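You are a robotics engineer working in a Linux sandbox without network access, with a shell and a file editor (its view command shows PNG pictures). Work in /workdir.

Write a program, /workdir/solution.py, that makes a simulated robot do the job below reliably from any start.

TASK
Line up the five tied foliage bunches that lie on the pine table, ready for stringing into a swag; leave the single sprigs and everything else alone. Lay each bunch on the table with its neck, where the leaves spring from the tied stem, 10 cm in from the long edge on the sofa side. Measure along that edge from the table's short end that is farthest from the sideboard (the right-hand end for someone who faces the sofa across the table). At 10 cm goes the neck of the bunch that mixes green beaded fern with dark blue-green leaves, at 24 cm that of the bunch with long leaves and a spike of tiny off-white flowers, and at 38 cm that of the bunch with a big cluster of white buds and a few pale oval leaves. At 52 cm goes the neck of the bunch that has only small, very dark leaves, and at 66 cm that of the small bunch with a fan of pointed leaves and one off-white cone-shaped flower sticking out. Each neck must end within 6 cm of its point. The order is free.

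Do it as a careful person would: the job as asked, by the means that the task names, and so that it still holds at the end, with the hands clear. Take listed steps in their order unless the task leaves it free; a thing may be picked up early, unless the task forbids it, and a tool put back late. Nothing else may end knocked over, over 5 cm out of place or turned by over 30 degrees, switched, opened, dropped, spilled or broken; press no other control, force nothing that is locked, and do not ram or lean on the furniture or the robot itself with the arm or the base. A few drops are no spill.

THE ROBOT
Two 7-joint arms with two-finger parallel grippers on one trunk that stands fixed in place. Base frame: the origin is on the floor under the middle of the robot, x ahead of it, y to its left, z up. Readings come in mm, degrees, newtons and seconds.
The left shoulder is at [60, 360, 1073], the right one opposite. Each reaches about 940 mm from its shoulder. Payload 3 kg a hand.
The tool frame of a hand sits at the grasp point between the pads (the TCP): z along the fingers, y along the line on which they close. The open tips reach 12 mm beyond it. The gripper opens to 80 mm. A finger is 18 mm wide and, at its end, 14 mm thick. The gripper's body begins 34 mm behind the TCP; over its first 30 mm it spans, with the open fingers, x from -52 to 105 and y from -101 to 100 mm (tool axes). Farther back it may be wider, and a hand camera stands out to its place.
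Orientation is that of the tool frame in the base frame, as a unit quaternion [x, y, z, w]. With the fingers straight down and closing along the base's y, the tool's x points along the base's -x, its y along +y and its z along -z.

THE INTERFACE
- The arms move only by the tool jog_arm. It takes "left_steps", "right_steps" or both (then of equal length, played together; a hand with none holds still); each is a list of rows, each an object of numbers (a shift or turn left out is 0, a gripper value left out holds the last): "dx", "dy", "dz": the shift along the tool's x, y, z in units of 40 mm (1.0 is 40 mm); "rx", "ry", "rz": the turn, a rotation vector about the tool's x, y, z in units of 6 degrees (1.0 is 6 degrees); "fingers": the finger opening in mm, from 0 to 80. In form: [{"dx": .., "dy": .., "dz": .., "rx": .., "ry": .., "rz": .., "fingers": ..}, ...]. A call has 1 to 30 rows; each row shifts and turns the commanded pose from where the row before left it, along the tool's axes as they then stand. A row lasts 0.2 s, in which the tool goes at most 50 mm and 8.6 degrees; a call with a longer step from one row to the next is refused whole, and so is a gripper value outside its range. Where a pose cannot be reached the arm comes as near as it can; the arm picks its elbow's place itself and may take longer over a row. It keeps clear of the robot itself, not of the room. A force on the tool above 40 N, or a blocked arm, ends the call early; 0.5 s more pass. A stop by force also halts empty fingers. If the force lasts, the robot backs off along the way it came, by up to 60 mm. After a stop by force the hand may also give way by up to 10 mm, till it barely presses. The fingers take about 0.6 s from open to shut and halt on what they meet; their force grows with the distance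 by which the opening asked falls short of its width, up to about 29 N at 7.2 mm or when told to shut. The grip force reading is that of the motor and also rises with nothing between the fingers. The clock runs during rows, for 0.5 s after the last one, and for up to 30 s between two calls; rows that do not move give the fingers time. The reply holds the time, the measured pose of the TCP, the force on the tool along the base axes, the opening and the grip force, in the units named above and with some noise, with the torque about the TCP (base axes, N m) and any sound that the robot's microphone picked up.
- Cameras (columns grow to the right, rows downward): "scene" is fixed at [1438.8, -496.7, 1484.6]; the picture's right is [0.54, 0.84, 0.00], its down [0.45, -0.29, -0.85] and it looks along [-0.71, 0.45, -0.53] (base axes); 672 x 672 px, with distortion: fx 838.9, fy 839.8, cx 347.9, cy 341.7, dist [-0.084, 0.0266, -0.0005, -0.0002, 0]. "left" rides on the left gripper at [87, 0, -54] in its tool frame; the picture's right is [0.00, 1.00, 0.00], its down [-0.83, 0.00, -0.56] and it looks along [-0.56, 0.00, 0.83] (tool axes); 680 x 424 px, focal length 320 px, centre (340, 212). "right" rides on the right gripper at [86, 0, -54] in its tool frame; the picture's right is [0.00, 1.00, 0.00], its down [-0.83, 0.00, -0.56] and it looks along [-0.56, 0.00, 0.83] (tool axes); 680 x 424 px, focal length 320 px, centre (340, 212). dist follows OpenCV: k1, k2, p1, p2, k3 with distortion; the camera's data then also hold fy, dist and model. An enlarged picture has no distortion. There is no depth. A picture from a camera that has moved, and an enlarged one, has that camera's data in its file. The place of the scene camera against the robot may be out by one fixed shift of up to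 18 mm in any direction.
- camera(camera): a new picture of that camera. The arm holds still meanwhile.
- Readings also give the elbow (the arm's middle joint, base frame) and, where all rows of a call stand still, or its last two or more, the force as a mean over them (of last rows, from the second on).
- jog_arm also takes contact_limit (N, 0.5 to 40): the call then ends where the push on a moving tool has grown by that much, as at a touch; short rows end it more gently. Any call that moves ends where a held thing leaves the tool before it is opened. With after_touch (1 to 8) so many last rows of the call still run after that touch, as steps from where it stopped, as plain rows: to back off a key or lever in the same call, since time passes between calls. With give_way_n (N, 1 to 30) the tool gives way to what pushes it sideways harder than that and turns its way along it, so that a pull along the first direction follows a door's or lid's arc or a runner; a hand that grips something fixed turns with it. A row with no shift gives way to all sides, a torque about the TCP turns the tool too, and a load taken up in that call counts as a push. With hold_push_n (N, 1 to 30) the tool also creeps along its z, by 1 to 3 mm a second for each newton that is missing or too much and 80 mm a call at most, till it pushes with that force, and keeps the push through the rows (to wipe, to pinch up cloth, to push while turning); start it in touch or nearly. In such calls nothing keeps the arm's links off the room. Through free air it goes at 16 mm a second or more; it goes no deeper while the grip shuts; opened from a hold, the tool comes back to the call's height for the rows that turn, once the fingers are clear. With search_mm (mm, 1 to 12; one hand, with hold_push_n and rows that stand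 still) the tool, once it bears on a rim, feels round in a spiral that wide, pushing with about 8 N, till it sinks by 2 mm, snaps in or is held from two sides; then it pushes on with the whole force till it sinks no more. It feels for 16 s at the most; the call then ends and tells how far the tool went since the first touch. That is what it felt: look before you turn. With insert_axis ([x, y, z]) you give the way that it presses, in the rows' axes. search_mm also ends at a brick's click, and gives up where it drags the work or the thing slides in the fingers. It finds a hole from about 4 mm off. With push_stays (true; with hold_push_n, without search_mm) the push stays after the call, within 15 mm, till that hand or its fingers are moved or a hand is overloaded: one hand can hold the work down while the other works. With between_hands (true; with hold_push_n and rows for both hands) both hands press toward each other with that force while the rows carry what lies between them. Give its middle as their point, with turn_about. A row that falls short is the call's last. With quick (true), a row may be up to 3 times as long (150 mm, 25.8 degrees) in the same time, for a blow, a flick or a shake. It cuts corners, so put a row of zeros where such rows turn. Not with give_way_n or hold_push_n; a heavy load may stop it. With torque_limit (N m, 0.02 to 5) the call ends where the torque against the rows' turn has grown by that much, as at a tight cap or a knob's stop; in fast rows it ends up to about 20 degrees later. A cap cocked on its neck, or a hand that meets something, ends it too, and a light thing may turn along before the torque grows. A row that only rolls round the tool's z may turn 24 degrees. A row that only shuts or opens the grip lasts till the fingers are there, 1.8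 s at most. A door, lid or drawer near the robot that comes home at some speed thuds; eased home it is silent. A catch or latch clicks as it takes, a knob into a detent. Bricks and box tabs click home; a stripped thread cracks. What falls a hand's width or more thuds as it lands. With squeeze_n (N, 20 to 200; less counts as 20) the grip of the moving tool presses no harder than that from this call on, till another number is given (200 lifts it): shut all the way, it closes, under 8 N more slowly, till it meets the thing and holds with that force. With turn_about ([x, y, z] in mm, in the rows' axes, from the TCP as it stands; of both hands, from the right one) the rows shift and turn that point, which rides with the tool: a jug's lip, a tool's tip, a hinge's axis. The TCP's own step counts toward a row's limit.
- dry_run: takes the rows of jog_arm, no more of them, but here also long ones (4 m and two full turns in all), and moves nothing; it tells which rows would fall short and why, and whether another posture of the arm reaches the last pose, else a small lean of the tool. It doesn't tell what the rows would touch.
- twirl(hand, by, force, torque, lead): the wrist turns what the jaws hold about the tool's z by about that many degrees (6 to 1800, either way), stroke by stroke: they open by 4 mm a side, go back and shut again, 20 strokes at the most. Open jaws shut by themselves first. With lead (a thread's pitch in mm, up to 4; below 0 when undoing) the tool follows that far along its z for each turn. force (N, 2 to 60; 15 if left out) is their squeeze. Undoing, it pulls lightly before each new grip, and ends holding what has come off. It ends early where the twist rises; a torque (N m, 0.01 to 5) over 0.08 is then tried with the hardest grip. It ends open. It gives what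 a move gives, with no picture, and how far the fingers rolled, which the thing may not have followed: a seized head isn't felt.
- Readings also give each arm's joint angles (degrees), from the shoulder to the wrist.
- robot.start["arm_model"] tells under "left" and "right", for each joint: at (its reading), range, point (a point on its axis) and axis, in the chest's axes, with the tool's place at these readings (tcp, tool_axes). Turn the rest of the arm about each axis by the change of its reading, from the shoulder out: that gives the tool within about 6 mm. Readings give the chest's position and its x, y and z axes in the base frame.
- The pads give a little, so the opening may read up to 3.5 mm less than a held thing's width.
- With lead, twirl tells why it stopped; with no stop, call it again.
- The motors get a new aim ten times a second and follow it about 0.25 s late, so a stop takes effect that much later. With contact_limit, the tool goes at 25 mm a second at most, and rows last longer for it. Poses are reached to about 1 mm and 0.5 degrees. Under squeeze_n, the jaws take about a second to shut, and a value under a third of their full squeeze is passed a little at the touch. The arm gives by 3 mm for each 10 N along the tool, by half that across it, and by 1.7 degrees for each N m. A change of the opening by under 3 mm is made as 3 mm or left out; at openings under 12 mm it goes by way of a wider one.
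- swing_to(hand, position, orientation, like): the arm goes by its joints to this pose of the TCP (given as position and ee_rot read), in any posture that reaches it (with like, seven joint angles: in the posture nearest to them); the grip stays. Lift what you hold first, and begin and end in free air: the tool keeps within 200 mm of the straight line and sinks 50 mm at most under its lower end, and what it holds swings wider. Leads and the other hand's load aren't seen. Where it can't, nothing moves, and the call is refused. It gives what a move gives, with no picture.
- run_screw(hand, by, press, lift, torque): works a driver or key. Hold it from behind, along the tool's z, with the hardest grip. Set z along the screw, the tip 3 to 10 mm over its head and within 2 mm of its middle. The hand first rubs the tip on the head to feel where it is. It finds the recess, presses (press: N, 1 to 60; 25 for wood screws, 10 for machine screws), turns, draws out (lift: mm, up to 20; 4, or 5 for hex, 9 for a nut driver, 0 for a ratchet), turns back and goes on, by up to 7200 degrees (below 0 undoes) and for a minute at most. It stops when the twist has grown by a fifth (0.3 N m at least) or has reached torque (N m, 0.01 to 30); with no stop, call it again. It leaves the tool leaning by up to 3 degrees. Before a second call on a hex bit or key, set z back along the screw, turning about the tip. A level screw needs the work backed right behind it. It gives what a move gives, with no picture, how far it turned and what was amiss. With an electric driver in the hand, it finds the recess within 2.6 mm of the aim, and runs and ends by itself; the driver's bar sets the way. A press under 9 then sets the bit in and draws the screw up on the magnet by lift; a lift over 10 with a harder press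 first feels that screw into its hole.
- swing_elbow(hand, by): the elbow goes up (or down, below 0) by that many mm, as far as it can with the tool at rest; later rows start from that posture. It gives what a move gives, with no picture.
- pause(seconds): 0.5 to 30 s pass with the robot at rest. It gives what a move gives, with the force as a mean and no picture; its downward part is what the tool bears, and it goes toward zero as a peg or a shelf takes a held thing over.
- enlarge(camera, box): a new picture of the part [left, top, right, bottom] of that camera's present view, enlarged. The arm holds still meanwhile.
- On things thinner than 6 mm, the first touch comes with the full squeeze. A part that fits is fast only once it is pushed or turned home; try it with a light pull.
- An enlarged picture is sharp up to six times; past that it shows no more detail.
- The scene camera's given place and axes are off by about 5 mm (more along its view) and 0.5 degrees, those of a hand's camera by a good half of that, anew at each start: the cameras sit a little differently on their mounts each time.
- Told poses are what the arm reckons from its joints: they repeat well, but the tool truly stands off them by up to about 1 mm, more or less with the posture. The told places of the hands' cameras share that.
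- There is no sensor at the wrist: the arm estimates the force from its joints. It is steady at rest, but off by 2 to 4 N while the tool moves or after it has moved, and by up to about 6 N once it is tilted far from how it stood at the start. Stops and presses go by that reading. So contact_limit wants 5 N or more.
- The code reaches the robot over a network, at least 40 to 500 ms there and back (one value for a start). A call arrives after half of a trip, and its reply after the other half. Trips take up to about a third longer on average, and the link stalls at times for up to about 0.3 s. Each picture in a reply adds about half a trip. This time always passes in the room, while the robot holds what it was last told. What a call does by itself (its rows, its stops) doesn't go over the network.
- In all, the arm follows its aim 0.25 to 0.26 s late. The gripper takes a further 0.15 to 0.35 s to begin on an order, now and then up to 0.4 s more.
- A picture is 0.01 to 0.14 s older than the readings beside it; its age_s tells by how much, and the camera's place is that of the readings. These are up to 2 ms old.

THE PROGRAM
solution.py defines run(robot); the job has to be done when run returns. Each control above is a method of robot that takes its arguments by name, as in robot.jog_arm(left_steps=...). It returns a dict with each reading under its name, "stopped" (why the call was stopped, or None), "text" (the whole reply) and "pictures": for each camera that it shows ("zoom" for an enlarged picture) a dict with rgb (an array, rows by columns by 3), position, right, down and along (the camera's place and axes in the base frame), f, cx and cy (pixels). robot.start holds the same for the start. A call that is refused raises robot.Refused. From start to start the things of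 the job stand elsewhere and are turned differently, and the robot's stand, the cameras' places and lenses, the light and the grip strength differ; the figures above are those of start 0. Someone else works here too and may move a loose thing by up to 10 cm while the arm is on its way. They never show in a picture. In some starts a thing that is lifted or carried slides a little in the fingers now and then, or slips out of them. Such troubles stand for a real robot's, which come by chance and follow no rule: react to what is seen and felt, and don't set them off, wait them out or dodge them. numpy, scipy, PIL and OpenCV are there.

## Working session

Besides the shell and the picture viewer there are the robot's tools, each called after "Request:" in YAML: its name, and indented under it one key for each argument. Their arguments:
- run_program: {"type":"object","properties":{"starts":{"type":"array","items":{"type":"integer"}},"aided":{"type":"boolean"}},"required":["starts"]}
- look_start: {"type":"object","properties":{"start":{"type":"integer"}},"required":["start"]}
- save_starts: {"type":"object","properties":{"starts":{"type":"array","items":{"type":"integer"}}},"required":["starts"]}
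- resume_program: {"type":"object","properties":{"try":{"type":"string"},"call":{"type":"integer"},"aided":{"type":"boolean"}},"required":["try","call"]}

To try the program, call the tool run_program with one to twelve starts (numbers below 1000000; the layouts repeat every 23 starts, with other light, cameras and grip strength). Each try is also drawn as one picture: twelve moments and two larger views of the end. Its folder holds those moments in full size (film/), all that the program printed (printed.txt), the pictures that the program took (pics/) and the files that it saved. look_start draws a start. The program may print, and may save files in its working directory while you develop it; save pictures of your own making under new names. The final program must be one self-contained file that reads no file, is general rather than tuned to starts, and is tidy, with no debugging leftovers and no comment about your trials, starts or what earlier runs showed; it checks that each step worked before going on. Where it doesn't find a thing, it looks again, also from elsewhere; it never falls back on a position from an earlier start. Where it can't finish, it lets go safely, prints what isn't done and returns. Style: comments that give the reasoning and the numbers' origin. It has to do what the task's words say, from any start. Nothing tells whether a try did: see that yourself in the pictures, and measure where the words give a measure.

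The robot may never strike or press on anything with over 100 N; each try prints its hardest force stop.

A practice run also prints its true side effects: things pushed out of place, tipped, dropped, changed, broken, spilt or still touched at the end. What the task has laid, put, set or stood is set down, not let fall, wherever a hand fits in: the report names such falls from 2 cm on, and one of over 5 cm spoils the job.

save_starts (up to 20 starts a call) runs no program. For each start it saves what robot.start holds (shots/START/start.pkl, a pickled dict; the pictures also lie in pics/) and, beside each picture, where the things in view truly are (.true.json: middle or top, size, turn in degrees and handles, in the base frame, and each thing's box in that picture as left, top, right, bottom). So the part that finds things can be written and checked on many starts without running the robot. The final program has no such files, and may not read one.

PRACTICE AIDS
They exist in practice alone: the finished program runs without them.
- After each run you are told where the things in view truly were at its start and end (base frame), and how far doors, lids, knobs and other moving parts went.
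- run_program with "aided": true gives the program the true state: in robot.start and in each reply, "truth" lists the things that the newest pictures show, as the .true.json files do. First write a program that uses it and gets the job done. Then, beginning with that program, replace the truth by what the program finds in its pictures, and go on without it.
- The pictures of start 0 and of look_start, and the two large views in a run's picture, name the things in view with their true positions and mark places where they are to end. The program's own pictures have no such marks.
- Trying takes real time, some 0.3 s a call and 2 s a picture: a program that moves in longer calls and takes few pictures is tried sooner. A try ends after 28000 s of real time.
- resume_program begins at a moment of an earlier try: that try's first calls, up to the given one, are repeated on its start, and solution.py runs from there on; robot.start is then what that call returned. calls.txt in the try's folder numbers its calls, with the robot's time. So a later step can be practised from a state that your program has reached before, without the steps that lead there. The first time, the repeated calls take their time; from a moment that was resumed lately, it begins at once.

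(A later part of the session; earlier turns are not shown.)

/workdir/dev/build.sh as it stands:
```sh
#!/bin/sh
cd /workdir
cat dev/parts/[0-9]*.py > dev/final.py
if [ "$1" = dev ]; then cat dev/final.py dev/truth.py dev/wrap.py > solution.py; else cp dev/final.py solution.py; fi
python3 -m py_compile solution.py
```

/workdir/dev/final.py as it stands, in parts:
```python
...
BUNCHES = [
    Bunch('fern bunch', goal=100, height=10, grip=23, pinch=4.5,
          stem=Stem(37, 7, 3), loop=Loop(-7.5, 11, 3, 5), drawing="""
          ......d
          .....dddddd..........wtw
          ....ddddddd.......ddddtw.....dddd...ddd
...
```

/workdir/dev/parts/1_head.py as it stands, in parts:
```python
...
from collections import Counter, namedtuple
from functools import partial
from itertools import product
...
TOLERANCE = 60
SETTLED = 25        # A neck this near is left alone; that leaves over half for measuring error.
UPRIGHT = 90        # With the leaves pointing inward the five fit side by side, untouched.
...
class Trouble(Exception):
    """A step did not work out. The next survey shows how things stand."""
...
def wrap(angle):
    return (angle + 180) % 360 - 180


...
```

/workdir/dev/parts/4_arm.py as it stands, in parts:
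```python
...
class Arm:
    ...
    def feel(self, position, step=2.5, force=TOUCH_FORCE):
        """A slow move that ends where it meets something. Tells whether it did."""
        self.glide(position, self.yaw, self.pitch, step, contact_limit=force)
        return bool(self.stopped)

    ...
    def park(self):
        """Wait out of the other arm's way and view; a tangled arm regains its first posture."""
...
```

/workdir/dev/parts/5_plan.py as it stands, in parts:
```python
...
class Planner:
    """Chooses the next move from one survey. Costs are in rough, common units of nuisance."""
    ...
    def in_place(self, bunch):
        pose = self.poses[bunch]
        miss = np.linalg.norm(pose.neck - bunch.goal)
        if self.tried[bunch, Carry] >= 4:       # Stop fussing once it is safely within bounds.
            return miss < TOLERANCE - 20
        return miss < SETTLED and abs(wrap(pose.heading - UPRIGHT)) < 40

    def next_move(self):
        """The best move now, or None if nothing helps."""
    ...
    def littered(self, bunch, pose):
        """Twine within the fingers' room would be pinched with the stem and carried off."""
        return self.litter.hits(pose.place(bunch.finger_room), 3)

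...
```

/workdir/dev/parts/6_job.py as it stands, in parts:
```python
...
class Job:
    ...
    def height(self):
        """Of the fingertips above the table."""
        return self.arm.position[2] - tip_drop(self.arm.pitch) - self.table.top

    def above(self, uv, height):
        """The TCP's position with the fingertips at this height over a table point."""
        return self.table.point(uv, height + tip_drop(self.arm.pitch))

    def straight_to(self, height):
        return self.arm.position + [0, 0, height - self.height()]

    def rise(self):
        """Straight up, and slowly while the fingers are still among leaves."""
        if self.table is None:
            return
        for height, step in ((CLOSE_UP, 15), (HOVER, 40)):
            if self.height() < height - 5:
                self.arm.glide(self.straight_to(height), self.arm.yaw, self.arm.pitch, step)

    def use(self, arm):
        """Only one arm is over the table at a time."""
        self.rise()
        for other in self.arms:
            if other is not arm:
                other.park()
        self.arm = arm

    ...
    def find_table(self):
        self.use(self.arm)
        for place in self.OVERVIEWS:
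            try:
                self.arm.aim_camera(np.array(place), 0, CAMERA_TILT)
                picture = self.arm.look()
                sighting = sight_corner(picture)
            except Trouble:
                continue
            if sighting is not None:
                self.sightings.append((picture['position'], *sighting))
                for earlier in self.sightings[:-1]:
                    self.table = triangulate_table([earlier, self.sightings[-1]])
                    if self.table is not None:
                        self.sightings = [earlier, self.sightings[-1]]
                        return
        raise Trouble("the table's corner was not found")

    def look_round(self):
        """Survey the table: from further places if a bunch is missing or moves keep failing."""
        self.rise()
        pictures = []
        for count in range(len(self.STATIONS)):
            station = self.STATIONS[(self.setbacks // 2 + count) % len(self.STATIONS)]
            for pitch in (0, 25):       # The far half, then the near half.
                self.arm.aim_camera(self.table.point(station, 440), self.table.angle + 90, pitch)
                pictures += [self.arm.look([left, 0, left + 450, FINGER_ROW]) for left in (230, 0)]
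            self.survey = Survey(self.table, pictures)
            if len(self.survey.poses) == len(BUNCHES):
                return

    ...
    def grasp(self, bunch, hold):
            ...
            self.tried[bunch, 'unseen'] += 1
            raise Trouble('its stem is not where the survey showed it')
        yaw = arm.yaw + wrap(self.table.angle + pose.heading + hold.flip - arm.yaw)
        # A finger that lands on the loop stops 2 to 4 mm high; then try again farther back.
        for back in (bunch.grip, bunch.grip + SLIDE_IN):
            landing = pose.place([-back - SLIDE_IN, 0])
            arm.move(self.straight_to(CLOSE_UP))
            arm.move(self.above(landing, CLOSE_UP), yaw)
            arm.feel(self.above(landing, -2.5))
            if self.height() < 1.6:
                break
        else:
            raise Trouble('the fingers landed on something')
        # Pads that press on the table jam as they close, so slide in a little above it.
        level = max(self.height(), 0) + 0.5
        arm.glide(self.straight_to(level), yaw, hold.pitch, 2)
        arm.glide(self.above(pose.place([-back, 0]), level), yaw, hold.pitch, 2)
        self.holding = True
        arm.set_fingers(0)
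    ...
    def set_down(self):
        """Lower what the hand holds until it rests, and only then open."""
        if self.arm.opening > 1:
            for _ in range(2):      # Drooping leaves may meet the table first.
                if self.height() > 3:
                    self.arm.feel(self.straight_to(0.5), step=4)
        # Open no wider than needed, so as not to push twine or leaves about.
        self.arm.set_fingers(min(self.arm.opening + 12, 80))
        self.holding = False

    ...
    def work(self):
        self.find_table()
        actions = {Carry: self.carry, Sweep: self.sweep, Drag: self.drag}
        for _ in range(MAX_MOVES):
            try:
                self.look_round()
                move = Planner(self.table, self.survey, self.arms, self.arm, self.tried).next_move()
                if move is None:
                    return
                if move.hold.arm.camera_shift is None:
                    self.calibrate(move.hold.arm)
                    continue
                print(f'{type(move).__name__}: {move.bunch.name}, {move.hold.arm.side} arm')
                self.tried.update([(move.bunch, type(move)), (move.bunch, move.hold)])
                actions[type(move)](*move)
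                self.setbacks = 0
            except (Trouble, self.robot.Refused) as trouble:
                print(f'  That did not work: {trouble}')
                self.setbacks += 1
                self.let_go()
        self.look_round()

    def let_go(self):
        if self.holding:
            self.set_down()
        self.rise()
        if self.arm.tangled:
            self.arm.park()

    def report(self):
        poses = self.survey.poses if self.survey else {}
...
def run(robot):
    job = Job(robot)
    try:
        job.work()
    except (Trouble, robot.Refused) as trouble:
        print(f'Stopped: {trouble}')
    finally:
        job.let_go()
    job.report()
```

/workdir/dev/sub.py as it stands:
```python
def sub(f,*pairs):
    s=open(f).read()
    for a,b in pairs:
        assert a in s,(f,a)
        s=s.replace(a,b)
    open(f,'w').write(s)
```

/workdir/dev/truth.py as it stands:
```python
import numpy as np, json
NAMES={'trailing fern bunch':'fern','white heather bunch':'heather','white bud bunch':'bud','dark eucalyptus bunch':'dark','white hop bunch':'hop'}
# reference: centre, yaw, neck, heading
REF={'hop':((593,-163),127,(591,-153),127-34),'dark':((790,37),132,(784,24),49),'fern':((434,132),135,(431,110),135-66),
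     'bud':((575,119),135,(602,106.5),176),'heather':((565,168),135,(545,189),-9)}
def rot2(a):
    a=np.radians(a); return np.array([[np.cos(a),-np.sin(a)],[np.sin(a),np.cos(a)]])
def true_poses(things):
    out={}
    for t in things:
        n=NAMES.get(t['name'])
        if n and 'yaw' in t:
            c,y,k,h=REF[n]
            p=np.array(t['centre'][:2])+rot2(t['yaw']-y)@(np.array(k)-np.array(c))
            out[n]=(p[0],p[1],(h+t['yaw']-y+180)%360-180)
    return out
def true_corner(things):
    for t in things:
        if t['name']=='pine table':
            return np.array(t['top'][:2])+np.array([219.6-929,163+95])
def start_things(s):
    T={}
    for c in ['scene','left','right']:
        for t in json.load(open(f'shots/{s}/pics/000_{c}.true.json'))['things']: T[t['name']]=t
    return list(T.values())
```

```bash
cd /workdir && grep -n "STOPS" runs/018_start8/jog.txt | head -1; awk '/STOPS/{if(!s){s=NR}} {a[NR]=$0} END{for(i=s-6;i<=s+6;i++)print a[i]}' runs/018_start8/jog.txt | cut -c1-260; echo; grep -n -B8 -A8 "held thing" runs/018_start8/jog.txt | cut -c1-200
```

```text
69:95 jog r [423.1, 84.6, 732.2] y71 p0 w23.8 J[56, 40, -5, 118, 8, 22, -26] F[-1, 1, 0] stopped in row 18 (right hand): the force on the tool passed its limit at 40 N (the readings are from after the stop); the commanded pose is now the m STOPS 1,
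86 jog r [591.4, 6.8, 1075.8] y45 p24 w79.8 J[46, 38, -16, 61, 5, 106, -14] F[-2, 0, 1] 
89 jog r [590.7, 6.7, 1074.7] y45 p0 w79.8 J[49, 18, -16, 95, 5, 68, -14] F[-1, 0, 1] 
90 jog r [423.0, 83.5, 852.6] y67 p0 w23.8 J[58, 24, -8, 122, 5, 34, -21] F[-1, 0, 1] 
91 jog r [420.9, 82.8, 774.7] y67 p0 w23.8 J[58, 34, -7, 121, 9, 26, -23] F[0, 1, 2] 
93 jog r [420.7, 82.4, 773.8] y67 p0 w23.8 J[58, 34, -7, 121, 9, 26, -23] F[0, 1, 0] 
94 jog r [423.2, 84.4, 774.6] y71 p0 w23.8 J[58, 34, -6, 120, 8, 26, -26] F[-1, 0, 1] 
95 jog r [423.1, 84.6, 732.2] y71 p0 w23.8 J[56, 40, -5, 118, 8, 22, -26] F[-1, 1, 0] stopped in row 18 (right hand): the force on the tool passed its limit at 40 N (the readings are from after the stop); the commanded pose is now the m STOPS 1,
96 jog r [422.9, 84.4, 732.2] y71 p0 w23.8 J[56, 40, -5, 118, 8, 22, -26] F[-1, 0, 0]  STOPS 1,
97 jog r [424.8, 89.3, 733.5] y71 p0 w23.8 J[57, 40, -5, 117, 8, 23, -26] F[-2, -1, 1]  STOPS 1,
98 jog r [424.8, 89.2, 733.3] y71 p0 w4.9 J[56, 40, -5, 117, 8, 23, -26] F[-1, 1, 1]  STOPS 1,
99 jog r [424.4, 89.0, 778.1] y71 p0 w4.5 J[57, 34, -6, 120, 7, 27, -25] F[0, 1, 0]  STOPS 1,
100 jog r [348.6, 138.4, 775.9] y55 p0 w4.5 J[68, 34, -8, 120, 9, 27, -2] F[-1, 0, -1]  STOPS 1,
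101 jog r [348.3, 138.8, 733.8] y54 p0 w4.5 J[67, 40, -6, 118, 10, 23, -2] F[0, 0, 2]  STOPS 1,

83-113 jog r [516.6, 196.2, 853.5] y2 p0 w24.1 J[65, 47, -19, 84, 17, 52, 39] F[0, -1, 0]  STOPS 1,
84-114 jog r [517.3, 195.6, 775.2] y2 p0 w24.1 J[65, 55, -18, 82, 20, 46, 38] F[-1, 0, 0]  STOPS 1,
85-116 jog r [516.8, 195.1, 773.7] y2 p0 w24.1 J[65, 55, -18, 82, 20, 46, 38] F[-1, 0, 1]  STOPS 1,
86-117 jog r [515.9, 190.0, 774.3] y1 p0 w24.1 J[65, 54, -18, 84, 21, 45, 37] F[-2, 0, 1]  STOPS 1,
87-118 jog r [515.9, 189.9, 732.2] y2 p0 w24.1 J[64, 59, -17, 81, 21, 43, 38] F[-1, 0, 2] stopped in row 18 (right hand): the force on the tool changed by as much as was asked; the commanded pose now 
88-119 jog r [515.7, 190.0, 732.3] y1 p0 w24.1 J[64, 59, -16, 81, 21, 43, 37] F[-2, 1, 1]  STOPS 1,
89-120 jog r [520.1, 189.7, 732.6] y2 p0 w24.1 J[63, 60, -16, 80, 21, 44, 37] F[-1, 0, 0]  STOPS 1,
90-121 jog r [520.0, 189.9, 732.6] y1 p0 w8.8 J[63, 60, -17, 79, 21, 44, 38] F[-1, 0, 2]  STOPS 1,
91:122 jog r [519.5, 189.7, 773.4] y2 p0 w0.0 J[64, 55, -17, 82, 20, 46, 38] F[-1, 0, 0] stopped in row 5 (right hand): the held thing left the tool; the commanded pose is now the measured one STOPS 1
92-123 jog r [519.6, 189.9, 773.6] y2 p0 w11.9 J[64, 55, -17, 82, 20, 46, 38] F[-1, 0, 1]  STOPS 1,
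93-124 jog r [519.3, 189.7, 852.0] y2 p0 w11.9 J[65, 46, -18, 85, 17, 52, 39] F[-1, 0, 0]  STOPS 1,
94-125 jog r [613.3, 29.7, 1107.3] y45 p0 w79.4 J[50, 24, -19, 82, 8, 76, -14] F[-2, 1, 0]  STOPS 1,
95-128 jog r [591.6, 6.8, 1074.6] y45 p24 w79.4 J[47, 39, -18, 60, 5, 106, -14] F[0, 0, -1]  STOPS 1,
96-131 jog r [591.0, 6.1, 1074.7] y44 p0 w79.4 J[51, 18, -18, 95, 6, 69, -14] F[0, -1, 0]  STOPS 1,
97-132 jog r [525.8, 196.1, 853.0] y0 p0 w23.4 J[64, 48, -18, 82, 17, 53, 41] F[-1, 0, 2]  STOPS 1,
98-133 jog r [522.9, 195.9, 853.3] y0 p5 w23.4 J[61, 49, -16, 77, 19, 60, 39] F[0, 0, 1]  STOPS 1,
99-134 jog r [524.4, 195.4, 775.4] y0 p6 w23.4 J[60, 58, -15, 75, 22, 55, 38] F[-1, 0, 1]  STOPS 1,
```

View /workdir/runs/018_start8/film.png

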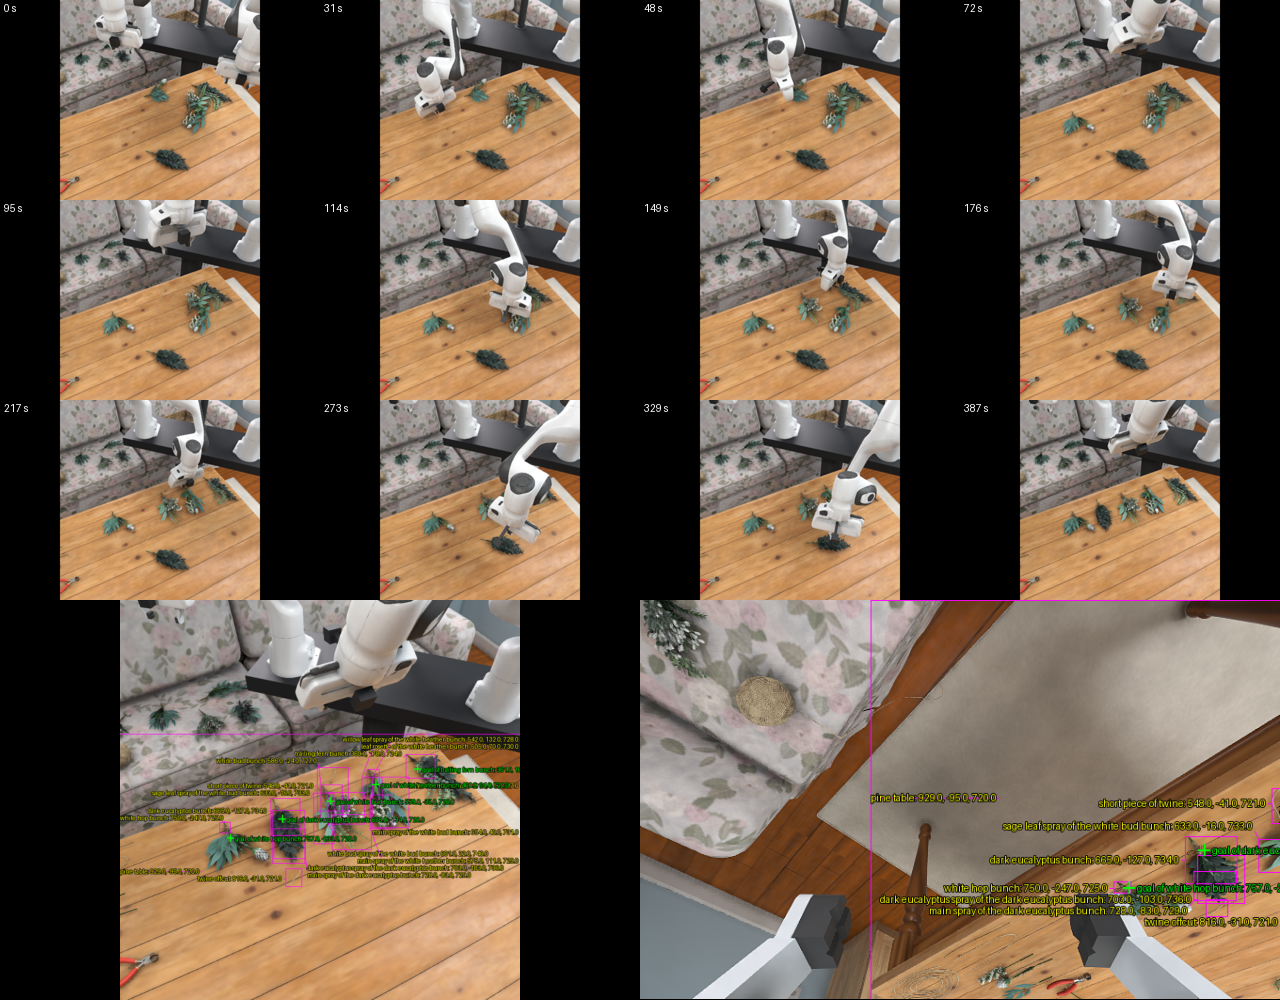

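```bash
cd /workdir && python3 - <<'EOF'
import sys; sys.path.insert(0,'dev')
from sub import sub
sub('dev/parts/6_job.py',
("""            arm.feel(self.above(landing, -2.5))
            if self.height() < 1.6:
""","""            if not arm.feel(self.above(landing, 4), step=4):
                arm.feel(self.above(landing, -2.5), step=1)
            if self.height() < 1.6:
"""))
EOF
sh dev/build.sh dev
cat > dev/chk.py <<'EOF'
"""usage: chk.py runprefix  -> compact lines from printed.txt and jog.txt"""
import sys,glob
for d in sorted(glob.glob('/workdir/runs/%s_*'%sys.argv[1])):
    L=open(d+'/jog.txt').read().split('\n')
    for i,l in enumerate(L):
        if 'passed its limit' in l or 'out of reach' in l or 'blocked' in l or 'left the tool' in l: print(d[-11:],l[:230])
EOF
```

```text
(no output)
```

Request:
run_program:
  starts: [1,3,0]
  aided: true

```text
start 1: the program ran to its end; ended at 475 s after 261 calls; force stops 1, the hardest at 40 N; side effects: none; picture: runs/019_start1/film.png
truly, at the start (base frame, mm): white hop bunch middle [584.0, -146.0, 725.0], turned 163.0 degrees; pine table top [964.0, -130.0, 720.0], turned 135.0 degrees; dark eucalyptus bunch middle [794.0, 43.0, 734.0], turned 60.0 degrees; white bud bunch middle [610.0, 84.0, 729.0], turned 135.0 degrees; trailing fern bunch middle [469.0, 97.0, 724.0], turned 135.0 degrees; white heather bunch middle [601.0, 133.0, 727.0], turned 135.0 degrees; main spray of the trailing fern bunch middle [528.0, 175.0, 724.0], turned to 1.3 degrees (shut 0.0, open 30.0); bead fern spray of the trailing fern bunch middle [509.0, 165.0, 728.0], turned to -0.4 degrees (shut 0.0, open 30.0); dark eucalyptus spray of the trailing fern bunch middle [474.0, 173.0, 732.0], turned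 to 1.3 degrees (shut 0.0, open 30.0); sage leaf spray of the white bud bunch middle [574.0, 116.0, 736.0], turned to 0.4 degrees (shut 0.0, open 30.0); leaf rosette of the white heather bunch middle [614.0, 124.0, 730.0], turned to -0.8 degrees (shut 0.0, open 30.0); main spray of the white bud bunch middle [518.0, 100.0, 731.0], turned to 3.7 degrees (shut 0.0, open 30.0); willow leaf spray of the white heather bunch middle [685.0, 131.0, 728.0], turned to -0.2 degrees (shut 0.0, open 30.0); white bud spray of the white bud bunch middle [563.0, 67.0, 738.0], turned to -4.8 degrees (shut 0.0, open 30.0); main spray of the white heather bunch middle [687.0, 91.0, 729.0], turned to -0.3 degrees (shut 0.0, open 30.0); willow leaf spray of the white hop bunch middle [564.0, -90.0, 730.0], turned to -0.3 degrees (shut 0.0, open 30.0)
truly, at the end (base frame, mm): white hop bunch middle [783.0, -284.0, 725.0], turned 82.0 degrees; pine table top [964.0, -130.0, 720.0], turned 135.0 degrees; dark eucalyptus bunch middle [698.0, -161.0, 734.0], turned 124.0 degrees; white bud bunch middle [619.0, -56.0, 727.0], turned 13.0 degrees; trailing fern bunch middle [403.0, 145.0, 724.0], turned 119.0 degrees; white heather bunch middle [522.0, 34.0, 727.0], turned -161.0 degrees; white bud spray of the white bud bunch middle [631.0, -9.0, 741.0], turned to -4.4 degrees (shut 0.0, open 30.0); sage leaf spray of the white bud bunch middle [665.0, -44.0, 733.0], turned to -0.7 degrees (shut 0.0, open 30.0); main spray of the white bud bunch middle [682.0, 13.0, 730.0], turned to 0.7 degrees (shut 0.0, open 30.0); short piece of twine middle [583.0, -73.0, 721.0]; leaf rosette of the white heather bunch middle [535.0, 41.0, 730.0], turned to -1.2 degrees (shut 0.0, open 30.0); main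 spray of the white heather bunch middle [598.0, 93.0, 729.0], turned to -0.3 degrees (shut 0.0, open 30.0); dark eucalyptus spray of the dark eucalyptus bunch middle [737.0, -137.0, 736.0], turned to -2.0 degrees (shut 0.0, open 30.0); willow leaf spray of the white heather bunch middle [560.0, 109.0, 728.0], turned to -0.2 degrees (shut 0.0, open 30.0); main spray of the dark eucalyptus bunch middle [762.0, -116.0, 729.0], turned to -0.0 degrees (shut 0.0, open 30.0); twine offcut middle [851.0, -67.0, 721.0]
truly, parts that move: main spray of the trailing fern bunch turns from 0 (shut) to 30 (open) degrees: 1.3 at the start, -0.8 to 3.9 on the way, 1.5 at the end; bead fern spray of the trailing fern bunch turns from 0 (shut) to 30 (open) degrees: -0.4 at the start, -2.8 to 1 on the way, -0.3 at the end; dark eucalyptus spray of the trailing fern bunch turns from 0 (shut) to 30 (open) degrees: 1.3 at the start, -5.4 to 2.5 on the way, 1.4 at the end; sage leaf spray of the white bud bunch turns from 0 (shut) to 30 (open) degrees: 0.4 at the start, -1 to 1.5 on the way, -0.7 at the end; leaf rosette of the white heather bunch turns from 0 (shut) to 30 (open) degrees: -0.8 at the start, -2.3 to -0.8 on the way, -1.2 at the end; main spray of the white bud bunch turns from 0 (shut) to 30 (open) degrees: 3.7 at the start, -1.2 to 3.7 on the way, 0.7 at the end; willow leaf spray of the white heather bunch turns from 0 (shut) to 30 (open) degrees: -0.2 at the start, -5.7 to -0.2 on the way, -0.2 at the end; white bud spray of the white bud bunch turns from 0 (shut) to 30 (open) degrees: -4.8 at the start, -4.8 to -4.2 on the way, -4.4 at the end
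   cal right [-1.4  4.6] 712.8 720.2 [254. 123.] -45.2
Carry: cone flower bunch, right arm
   fit 0.91 (-1.0 -0.9 1) (2.4 -0.1 -4) f0 p0 h0.4 w4.9
Sweep: white bud bunch, right arm
Carry: white bud bunch, right arm
   fit 0.83 (0.1 1.2 0) (-0.5 -1.7 -3) f0 p6 h1.7 w4.3
  That did not work: stopped in row 21 (right hand): the held thing left the tool; the commanded pose is now the measured one
Carry: fern bunch, right arm
   fit 0.85 (-4.2 2.9 -1) (-0.1 -0.0 1) f0 p0 h0.9 w4.3
Carry: flower spike bunch, right arm
   fit 0.86 (-2.0 2.1 -3) (-1.5 -0.8 0) f0 p0 h1.0 w8.7
   cal left [-2.7  3.1] 720.2 720.3 [254. 123.] -45.2
Sweep: dark leaf bunch, left arm
Carry: dark leaf bunch, left arm
   fit 0.72 (-7.1 -2.0 -1) (-1.3 -1.1 4) f180 p18 h1.1 w5.7
  That did not work: stopped in row 5 (left hand): the held thing left the tool; the commanded pose is now the measured one
Drag: dark leaf bunch, left arm
Carry: dark leaf bunch, left arm
   fit 0.72 (-5.3 -2.5 0) (-0.6 -2.1 2) f180 p24 h1.2 w5.3
Carry: dark leaf bunch, right arm
   fit 0.86 (-6.5 -1.8 0) (0.3 -2.5 3) f0 p0 h-0.2 w5.7
Done: the neck of the fern bunch is 4 mm from its point
Done: the neck of the flower spike bunch is 4 mm from its point
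Done: the neck of the white bud bunch is 2 mm from its point
Done: the neck of the dark leaf bunch is 6 mm from its point
Done: the neck of the cone flower bunch is 7 mm from its point

start 3: the program ran to its end; ended at 492 s after 274 calls; force stops 2, the hardest at 40 N; side effects: none; picture: runs/019_start3/film.png
truly, at the start (base frame, mm): white hop bunch middle [687.0, -202.0, 725.0], turned 170.0 degrees; pine table top [1000.0, -165.0, 720.0], turned 135.0 degrees; dark eucalyptus bunch middle [875.0, 52.0, 734.0], turned 76.0 degrees; white bud bunch middle [645.0, 49.0, 729.0], turned 135.0 degrees; trailing fern bunch middle [504.0, 62.0, 724.0], turned 135.0 degrees; white heather bunch middle [636.0, 97.0, 727.0], turned 135.0 degrees; dark eucalyptus spray of the trailing fern bunch middle [510.0, 137.0, 732.0], turned to 1.3 degrees (shut 0.0, open 30.0); bead fern spray of the trailing fern bunch middle [545.0, 130.0, 728.0], turned to -0.4 degrees (shut 0.0, open 30.0); main spray of the trailing fern bunch middle [564.0, 140.0, 724.0], turned to 1.3 degrees (shut 0.0, open 30.0); white hop spray of the white hop bunch middle [603.0, -168.0, 732.0], turned to -0.6 degrees (shut 0.0, open 30.0); sage leaf spray of the white bud bunch middle [610.0, 80.0, 736.0], turned to 0.4 degrees (shut 0.0, open 30.0); main spray of the white bud bunch middle [553.0, 65.0, 731.0], turned to 3.7 degrees (shut 0.0, open 30.0); leaf rosette of the white heather bunch middle [649.0, 89.0, 730.0], turned to -0.8 degrees (shut 0.0, open 30.0); white bud spray of the white bud bunch middle [599.0, 32.0, 738.0], turned to -4.8 degrees (shut 0.0, open 30.0); willow leaf spray of the white hop bunch middle [661.0, -149.0, 730.0], turned to -0.4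 degrees (shut 0.0, open 30.0); main spray of the white hop bunch middle [668.0, -150.0, 725.0], turned to 0.5 degrees (shut 0.0, open 30.0)
truly, at the end (base frame, mm): white hop bunch middle [826.0, -320.0, 725.0], turned 81.0 degrees; pine table top [1000.0, -165.0, 720.0], turned 135.0 degrees; dark eucalyptus bunch middle [743.0, -200.0, 734.0], turned 129.0 degrees; white bud bunch middle [661.0, -97.0, 727.0], turned 9.0 degrees; trailing fern bunch middle [442.0, 106.0, 724.0], turned 120.0 degrees; white heather bunch middle [564.0, -7.0, 727.0], turned -168.0 degrees; white bud spray of the white bud bunch middle [676.0, -51.0, 740.0], turned to -4.8 degrees (shut 0.0, open 30.0); sage leaf spray of the white bud bunch middle [708.0, -88.0, 733.0], turned to -0.6 degrees (shut 0.0, open 30.0); main spray of the white bud bunch middle [728.0, -32.0, 731.0], turned to 1.6 degrees (shut 0.0, open 30.0); short piece of twine middle [617.0, -109.0, 721.0]; leaf rosette of the white heather bunch middle [578.0, -1.0, 730.0], turned to -1.2 degrees (shut 0.0, open 30.0); main spray of the white heather bunch middle [646.0, 42.0, 729.0], turned to -0.3 degrees (shut 0.0, open 30.0); willow leaf spray of the white heather bunch middle [612.0, 62.0, 728.0], turned to -0.2 degrees (shut 0.0, open 30.0); dark eucalyptus spray of the dark eucalyptus bunch middle [780.0, -173.0, 736.0], turned to -2.0 degrees (shut 0.0, open 30.0); main spray of the dark eucalyptus bunch middle [803.0, -150.0, 729.0], turned to -0.0 degrees (shut 0.0, open 30.0); twine offcut middle [887.0, -102.0, 721.0]
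truly, parts that move: dark eucalyptus spray of the trailing fern bunch turns from 0 (shut) to 30 (open) degrees: 1.3 at the start, -1.4 to 1.3 on the way, 1.2 at the end; bead fern spray of the trailing fern bunch turns from 0 (shut) to 30 (open) degrees: -0.4 at the start, -2.8 to -0.4 on the way, -0.5 at the end; main spray of the trailing fern bunch turns from 0 (shut) to 30 (open) degrees: 1.3 at the start, -5.4 to 1.3 on the way, 1.1 at the end; white hop spray of the white hop bunch turns from 0 (shut) to 30 (open) degrees: -0.6 at the start, -2.3 to 0.8 on the way, -1.3 at the end; sage leaf spray of the white bud bunch turns from 0 (shut) to 30 (open) degrees: 0.4 at the start, -1 to 1.1 on the way, -0.6 at the end; main spray of the white bud bunch turns from 0 (shut) to 30 (open) degrees: 3.7 at the start, -1.2 to 3.7 on the way, 1.6 at the end; leaf rosette of the white heather bunch turns from 0 (shut) to 30 (open) degrees: -0.8 at the start, -2.4 to -0.8 on the way, -1.2 at the end; white bud spray of the white bud bunch turns from 0 (shut) to 30 (open) degrees: -4.8 at the start, -4.8 to -4 on the way, -4.8 at the end
   cal right [-2.8 -0.7] 707.9 720.0 [292.  82.] -44.8
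Carry: cone flower bunch, right arm
   fit 0.87 (0.9 0.0 1) (-1.6 1.1 -1) f0 p0 h0.8 w4.6
  That did not work: stopped in row 11 (right hand): the held thing left the tool; the commanded pose is now the measured one
Carry: cone flower bunch, right arm
   fit 0.80 (1.6 4.6 0) (-1.5 0.1 0) f0 p6 h-0.1 w12.2
  That did not work: the fingers closed to 12 mm, not on the bare stem
   survey bud 0.32 (2.9 -2.0 0)
Carry: cone flower bunch, right arm
   fit 0.75 (0.2 3.2 0) (-2.0 0.4 -2) f0 p0 h0.3 w4.6
Sweep: white bud bunch, right arm
Carry: white bud bunch, right arm
   fit 0.91 (2.4 -0.3 0) (-2.2 -0.8 -3) f0 p6 h1.8 w4.9
Carry: fern bunch, right arm
   fit 0.82 (-4.2 4.2 0) (-2.3 -1.5 0) f0 p0 h1.4 w4.1
Carry: flower spike bunch, right arm
   fit 0.84 (-5.2 5.7 -2) (-2.1 -0.3 0) f0 p0 h1.0 w8.7
  That did not work: stopped in row 6 (right hand): the held thing left the tool; the commanded pose is now the measured one
Carry: flower spike bunch, right arm
   fit 0.86 (-4.3 4.4 -1) (-2.7 -0.3 -1) f0 p6 h1.1 w8.4
   cal left [2.4 2.3] 720.0 720.5 [292.  82.] -44.8
Carry: dark leaf bunch, left arm
   fit 0.76 (-2.3 0.7 0) (0.5 1.0 5) f180 p18 h-0.3 w5.8
Carry: dark leaf bunch, right arm
   fit 0.85 (0.5 2.6 0) (-2.4 -1.5 3) f0 p0 h-0.4 w5.5
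Done: the neck of the fern bunch is 10 mm from its point
Done: the neck of the flower spike bunch is 7 mm from its point
Done: the neck of the white bud bunch is 5 mm from its point
Done: the neck of the dark leaf bunch is 2 mm from its point
Done: the neck of the cone flower bunch is 10 mm from its point

start 0: the program ran to its end; ended at 325 s after 184 calls; force stops 1, the hardest at 40 N; side effects: none; picture: runs/019_start0/film.png
truly, at the start (base frame, mm): white hop bunch middle [593.0, -163.0, 725.0], turned 127.0 degrees; pine table top [929.0, -95.0, 720.0], turned 135.0 degrees; dark eucalyptus bunch middle [856.0, 147.0, 734.0], turned 65.0 degrees; white bud bunch middle [575.0, 119.0, 729.0], turned 135.0 degrees; trailing fern bunch middle [434.0, 132.0, 724.0], turned 135.0 degrees; white heather bunch middle [565.0, 168.0, 727.0], turned 135.0 degrees; willow leaf spray of the white hop bunch middle [610.0, -106.0, 730.0], turned to 0.1 degrees (shut 0.0, open 30.0); main spray of the white hop bunch middle [614.0, -112.0, 724.0], turned to 0.4 degrees (shut 0.0, open 30.0); main spray of the trailing fern bunch middle [493.0, 211.0, 724.0], turned to 1.3 degrees (shut 0.0, open 30.0); bead fern spray of the trailing fern bunch middle [474.0, 200.0, 728.0], turned to -0.4 degrees (shut 0.0, open 30.0); white hop spray of the white hop bunch middle [555.0, -81.0, 732.0], turned to -1.1 degrees (shut 0.0, open 30.0); sage leaf spray of the white bud bunch middle [539.0, 151.0, 736.0], turned to 0.4 degrees (shut 0.0, open 30.0); dark eucalyptus spray of the trailing fern bunch middle [439.0, 208.0, 732.0], turned to 1.3 degrees (shut 0.0, open 30.0); leaf rosette of the white heather bunch middle [578.0, 160.0, 730.0],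 turned to -0.8 degrees (shut 0.0, open 30.0); main spray of the white bud bunch middle [483.0, 135.0, 731.0], turned to 3.7 degrees (shut 0.0, open 30.0); white bud spray of the white bud bunch middle [528.0, 103.0, 738.0], turned to -4.8 degrees (shut 0.0, open 30.0)
truly, at the end (base frame, mm): white hop bunch middle [750.0, -249.0, 725.0], turned 83.0 degrees; pine table top [929.0, -95.0, 720.0], turned 135.0 degrees; dark eucalyptus bunch middle [664.0, -129.0, 734.0], turned 125.0 degrees; white bud bunch middle [585.0, -26.0, 727.0], turned 8.0 degrees; trailing fern bunch middle [367.0, 175.0, 724.0], turned 119.0 degrees; white heather bunch middle [488.0, 62.0, 727.0], turned -169.0 degrees; white bud spray of the white bud bunch middle [601.0, 20.0, 740.0], turned to -4.8 degrees (shut 0.0, open 30.0); sage leaf spray of the white bud bunch middle [632.0, -18.0, 733.0], turned to -0.5 degrees (shut 0.0, open 30.0); main spray of the white bud bunch middle [653.0, 38.0, 731.0], turned to 1.6 degrees (shut 0.0, open 30.0); short piece of twine middle [548.0, -41.0, 721.0]; leaf rosette of the white heather bunch middle [502.0, 68.0, 730.0], turned to -1.2 degrees (shut 0.0, open 30.0); main spray of the white heather bunch middle [571.0, 110.0, 729.0], turned to -0.3 degrees (shut 0.0, open 30.0); dark eucalyptus spray of the dark eucalyptus bunch middle [702.0, -103.0, 736.0], turned to -2.0 degrees (shut 0.0, open 30.0); willow leaf spray of the white heather bunch middle [536.0, 131.0, 728.0], turned to -0.2 degrees (shut 0.0, open 30.0); main spray of the dark eucalyptus bunch middle [726.0, -83.0, 729.0], turned to -0.0 degrees (shut 0.0, open 30.0); twine offcut middle [816.0, -31.0, 721.0]
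truly, parts that move: willow leaf spray of the white hop bunch turns from 0 (shut) to 30 (open) degrees: 0.1 at the start, -2.1 to 0.1 on the way, -0 at the end; main spray of the white hop bunch turns from 0 (shut) to 30 (open) degrees: 0.4 at the start, -1.1 to 0.4 on the way, 0.4 at the end; main spray of the trailing fern bunch turns from 0 (shut) to 30 (open) degrees: 1.3 at the start, -1.2 to 2.7 on the way, 1.2 at the end; bead fern spray of the trailing fern bunch turns from 0 (shut) to 30 (open) degrees: -0.4 at the start, -2.9 to 0.4 on the way, -0.4 at the end; white hop spray of the white hop bunch turns from 0 (shut) to 30 (open) degrees: -1.1 at the start, -2.3 to -1 on the way, -1 at the end; sage leaf spray of the white bud bunch turns from 0 (shut) to 30 (open) degrees: 0.4 at the start, -0.8 to 1 on the way, -0.5 at the end; dark eucalyptus spray of the trailing fern bunch turns from 0 (shut) to 30 (open) degrees: 1.3 at the start, -2.8 to 1.3 on the way, 1.2 at the end; leaf rosette of the white heather bunch turns from 0 (shut) to 30 (open) degrees: -0.8 at the start, -2.4 to -0.8 on the way, -1.2 at the end
   cal right [-3.6  2. ] 718.8 720.6 [219. 154.] -44.9
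Carry: cone flower bunch, right arm
   fit 0.88 (1.9 -1.8 2) (1.6 -1.4 -3) f0 p0 h-0.2 w4.9
   cal left [0.6 4.3] 720.6 719.5 [218. 155.] -44.9
Carry: dark leaf bunch, left arm
   fit 0.85 (-2.9 -1.8 0) (1.3 -2.3 2) f180 p6 h-0.0 w5.8
Sweep: white bud bunch, left arm
Carry: white bud bunch, left arm
   fit 0.75 (-1.1 0.9 0) (-1.1 -0.5 3) f180 p0 h0.6 w4.1
Carry: fern bunch, left arm
   fit 0.79 (-2.5 1.8 0) (1.9 -0.7 2) f180 p0 h1.2 w4.9
Carry: flower spike bunch, left arm
   fit 0.80 (-2.6 1.4 0) (-1.1 -1.2 0) f0 p0 h1.5 w9.0
Done: the neck of the fern bunch is 4 mm from its point
Done: the neck of the flower spike bunch is 2 mm from its point
Done: the neck of the white bud bunch is 5 mm from its point
Done: the neck of the dark leaf bunch is 5 mm from its point
Done: the neck of the cone flower bunch is 8 mm from its point
```

```bash
cd /workdir && python3 dev/chk.py 019
```

```text
/019_start0 37 jog r [591.4, -178.4, 732.5] y89 p0 w23.5 J[15, 38, 4, 121, -6, 21, -66] F[-1, 2, 1] stopped in row 3 (right hand): the force on the tool passed its limit at 40 N (the readings are from after the stop); the commanded pose is no
/019_start1 79 jog r [577.6, -81.0, 778.4] y40 p6 w0.0 J[44, 38, -16, 112, 14, 39, -21] F[0, 0, 0] stopped in row 21 (right hand): the held thing left the tool; the commanded pose is now the measured one
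/019_start1 175 jog l [748.4, 53.2, 734.8] y161 p18 w23.7 J[16, 60, 9, 84, -24, 20, -158] F[2, -2, 1] stopped in row 7 (left hand): the force on the tool passed its limit at 40 N (the readings are from after the stop); the commanded pose is n
/019_start1 179 jog l [752.5, 52.8, 778.9] y161 p18 w0.0 J[14, 54, 11, 86, -24, 23, -159] F[2, 0, -1] stopped in row 5 (left hand): the held thing left the tool; the commanded pose is now the measured one STOPS 1,
/019_start3 41 jog r [792.6, -311.9, 777.3] y59 p0 w0.0 J[6, 56, -3, 77, 4, 48, -58] F[0, 0, -1] stopped in row 11 (right hand): the held thing left the tool; the commanded pose is now the measured one
/019_start3 61 jog r [784.5, -294.6, 732.8] y73 p6 w12.2 J[9, 61, -4, 74, -3, 48, -64] F[1, 0, 3] stopped in row 1 (right hand): the force on the tool passed its limit at 40 N (the readings are from after the stop); the commanded pose is now 
/019_start3 171 jog r [523.1, -19.4, 777.7] y42 p0 w0.0 J[44, 34, -7, 120, 8, 27, -12] F[0, 0, 1] stopped in row 6 (right hand): the held thing left the tool; the commanded pose is now the measured one STOPS 1,
/019_start3 230 jog l [831.5, 50.8, 734.4] y178 p17 w24.4 J[20, 78, 5, 47, -17, 39, -150] F[-1, 2, 1] stopped in row 3 (left hand): the force on the tool passed its limit at 40 N (the readings are from after the stop); the commanded pose is n
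/019_start3 263 jog r [713.1, -232.3, 768.5] y45 p0 w0.0 J[13, 45, -2, 98, 2, 36, -35] F[0, -1, 1] stopped in row 3 (right hand): the held thing left the tool; the commanded pose is now the measured one STOPS 2,
```

```bash
cd /workdir && for x in "0 34 40" "1 172 179" "3 56 62" "3 227 233" "3 260 266"; do set -- $x; awk -v a=$2 -v b=$3 '$1>=a&&$1<=b' runs/019_start$1/jog.txt | sed 's/J\[[^]]*\]//' | cut -c1-150; echo; done; python3 - <<'EOF'
import glob,os,re
for d in sorted(glob.glob('/workdir/runs/01[689]_*')):
    print(d[-11:], round((os.path.getmtime(d+'/film.png')-os.path.getmtime(d+'/solution.py'))/60,1), len(glob.glob(d+'/pics/*.png')), os.popen('date -r %s/film.png +%%H:%%M'%d).read().strip())
EOF
```

```text
34 jog r [591.7, -180.7, 736.7] y89 p0 w23.8  F[-3, 2, 2] 
35 jog r [592.3, -181.6, 732.6] y89 p0 w23.8  F[-2, 0, 6] 
36 jog r [592.6, -181.6, 732.6] y88 p0 w23.8  F[-2, 1, 6] 
37 jog r [591.4, -178.4, 732.5] y89 p0 w23.5  F[-1, 2, 1] stopped in row 3 (right hand): the force on the tool passed its limit at 40 N (the readings 
38 jog r [591.5, -178.4, 732.5] y88 p0 w4.9  F[-1, 2, 2]  STOPS 1,
39 jog r [591.9, -178.6, 777.2] y88 p0 w4.9  F[0, 0, 0]  STOPS 1,
40 jog r [738.1, -258.2, 778.7] y45 p0 w4.9  F[-2, 1, 0]  STOPS 1,

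172 jog l [744.4, 58.7, 775.0] y156 p18 w23.7  F[1, -1, 0] 
173 jog l [748.7, 54.6, 776.7] y161 p18 w23.7  F[0, 2, 0] 
174 jog l [748.4, 53.2, 738.8] y161 p18 w23.7  F[1, -1, 1] 
175 jog l [748.4, 53.2, 734.8] y161 p18 w23.7  F[2, -2, 1] stopped in row 7 (left hand): the force on the tool passed its limit at 40 N (the readings 
176 jog l [748.5, 53.2, 734.9] y161 p18 w23.7  F[1, -1, 1]  STOPS 1,
177 jog l [752.3, 53.0, 735.3] y161 p17 w23.7  F[1, 0, 1]  STOPS 1,
178 jog l [752.2, 52.8, 735.6] y161 p18 w5.7  F[1, 0, 1]  STOPS 1,
179 jog l [752.5, 52.8, 778.9] y161 p18 w0.0  F[2, 0, -1] stopped in row 5 (left hand): the held thing left the tool; the commanded pose is now the me

56 jog r [782.5, -297.5, 774.3] y73 p6 w24.1  F[2, -2, 0] 
57 jog r [784.5, -296.4, 737.4] y73 p6 w24.1  F[2, -3, 2] 
58 jog r [783.7, -296.7, 732.8] y73 p6 w24.1  F[2, -2, 5] 
59 jog r [784.0, -296.8, 732.8] y73 p6 w23.8  F[0, -2, 5] 
60 jog r [783.9, -296.4, 732.8] y73 p6 w23.8  F[0, -7, 6] 
61 jog r [784.5, -294.6, 732.8] y73 p6 w12.2  F[1, 0, 3] stopped in row 1 (right hand): the force on the tool passed its limit at 40 N (the readings a
62 jog r [784.4, -294.9, 732.8] y73 p6 w24.4  F[1, -1, 1]  STOPS 1,

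227 jog l [830.1, 52.7, 739.1] y178 p17 w24.4  F[-1, 1, 1]  STOPS 1,
228 jog l [830.1, 51.9, 734.6] y178 p17 w24.1  F[-3, 3, 5]  STOPS 1,
229 jog l [830.2, 51.9, 734.6] y177 p18 w24.1  F[-3, 3, 5]  STOPS 1,
230 jog l [831.5, 50.8, 734.4] y178 p17 w24.4  F[-1, 2, 1] stopped in row 3 (left hand): the force on the tool passed its limit at 40 N (the readings 
231 jog l [831.4, 50.8, 734.4] y178 p17 w5.8  F[-1, 2, 0]  STOPS 2,
232 jog l [832.0, 51.6, 779.8] y178 p17 w5.8  F[-2, 2, -1]  STOPS 2,
233 jog l [661.6, -171.9, 778.2] y-179 p17 w5.8  F[-2, 2, 1]  STOPS 2,

260 jog r [661.6, -171.0, 732.1] y-1 p0 w5.5  F[1, -2, 1]  STOPS 2,
261 jog r [660.9, -170.8, 778.0] y-1 p0 w5.5  F[0, 0, -1]  STOPS 2,
262 jog r [713.3, -232.5, 777.7] y45 p0 w5.5  F[0, -1, 2]  STOPS 2,
263 jog r [713.1, -232.3, 768.5] y45 p0 w0.0  F[0, -1, 1] stopped in row 3 (right hand): the held thing left the tool; the commanded pose is now the m
264 jog r [713.6, -232.2, 739.7] y45 p0 w0.0  F[0, -2, 2] stopped in row 9 (right hand): the force on the tool changed by as much as was asked; the co
265 jog r [712.9, -232.4, 739.5] y45 p0 w11.9  F[2, -1, 1]  STOPS 2,
266 jog r [709.7, -235.2, 739.8] y45 p0 w11.9  F[0, -1, 0]  STOPS 2,

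/016_start1 -29968883.5 52 00:00
/016_start3 -29968883.5 215 00:00
/016_start8 -29968883.5 75 00:00
/018_start8 -29968941.5 65 00:00
/019_start0 -29968957.8 48 00:00
/019_start1 -29968957.8 66 00:00
/019_start3 -29968957.8 68 00:00
```

```bash
cd /workdir && python3 - <<'EOF'
import sys; sys.path.insert(0,'dev')
from sub import sub
sub('dev/parts/6_job.py',
("""            if not arm.feel(self.above(landing, 4), step=4):
                arm.feel(self.above(landing, -2.5), step=1)
""","""            # Aim well into the table: only a stop by touch takes the pressure off again.
            arm.feel(self.above(landing, -6), step=2)
"""),
("""        if self.arm.opening > 1:
            for _ in range(2):      # Drooping leaves may meet the table first.
                if self.height() > 3:
                    self.arm.feel(self.straight_to(0.5), step=4)
""","""        for _ in range(2):      # Drooping leaves may meet the table first.
            if self.arm.opening > 1 and self.height() > 3:
                self.arm.feel(self.straight_to(0.5), step=4)
"""),
("""            try:
                self.look_round()
                move = Planner(self.table, self.survey, self.arms, self.arm, self.tried).next_move()
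                if move is None:
                    return
""","""            try:
                self.look_round()
                planner = Planner(self.table, self.survey, self.arms, self.arm, self.tried)
                move = planner.next_move()
                if move is None:
                    # Before giving up, see the table from each station.
                    if planner.finished() or self.setbacks >= 2 * len(self.STATIONS):
                        return
                    raise Trouble('no useful move was seen')
"""),
("""                self.setbacks += 1
                self.let_go()
        self.look_round()
""","""                self.setbacks += 1
        self.look_round()
"""),
("""    def let_go(self):
        if self.holding:
            self.set_down()
        self.rise()
        if self.arm.tangled:
            self.arm.park()

""",""),
("""    def use(self, arm):""","""    def withdraw(self):
        \"\"\"Leave the table with an empty hand, however the last move has ended.\"\"\"
        if self.holding:
            self.set_down()
        self.rise()
        if self.arm.tangled:
            self.arm.park()

    def use(self, arm):"""),
("""moves keep failing.\"\"\"
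        self.rise()
""","""moves keep failing.\"\"\"
        self.withdraw()
"""),
("""        print(f'Stopped: {trouble}')
    finally:
        job.let_go()
""","""        print(f'Stopped: {trouble}')
        with suppress(Trouble, robot.Refused):
            job.withdraw()
"""),
("""        for place in self.OVERVIEWS:
            try:
                self.arm.aim_camera""","""        for place in self.OVERVIEWS:
            try:
                self.withdraw()
                self.arm.aim_camera"""))
sub('dev/parts/1_head.py',("from functools import partial","from contextlib import suppress\nfrom functools import partial"))
sub('dev/parts/5_plan.py',
("""        return miss < SETTLED and abs(wrap(pose.heading - UPRIGHT)) < 40
""","""        # A few millimetres are not worth the risk of picking up twine with the stem.
        near = TOLERANCE - 20 if self.littered(bunch, pose) else SETTLED
        return miss < near and abs(wrap(pose.heading - UPRIGHT)) < 40

    def finished(self):
        return len(self.poses) == len(BUNCHES) and not self.waiting
"""))
EOF
sh dev/build.sh dev
```

```text
(no output)
```

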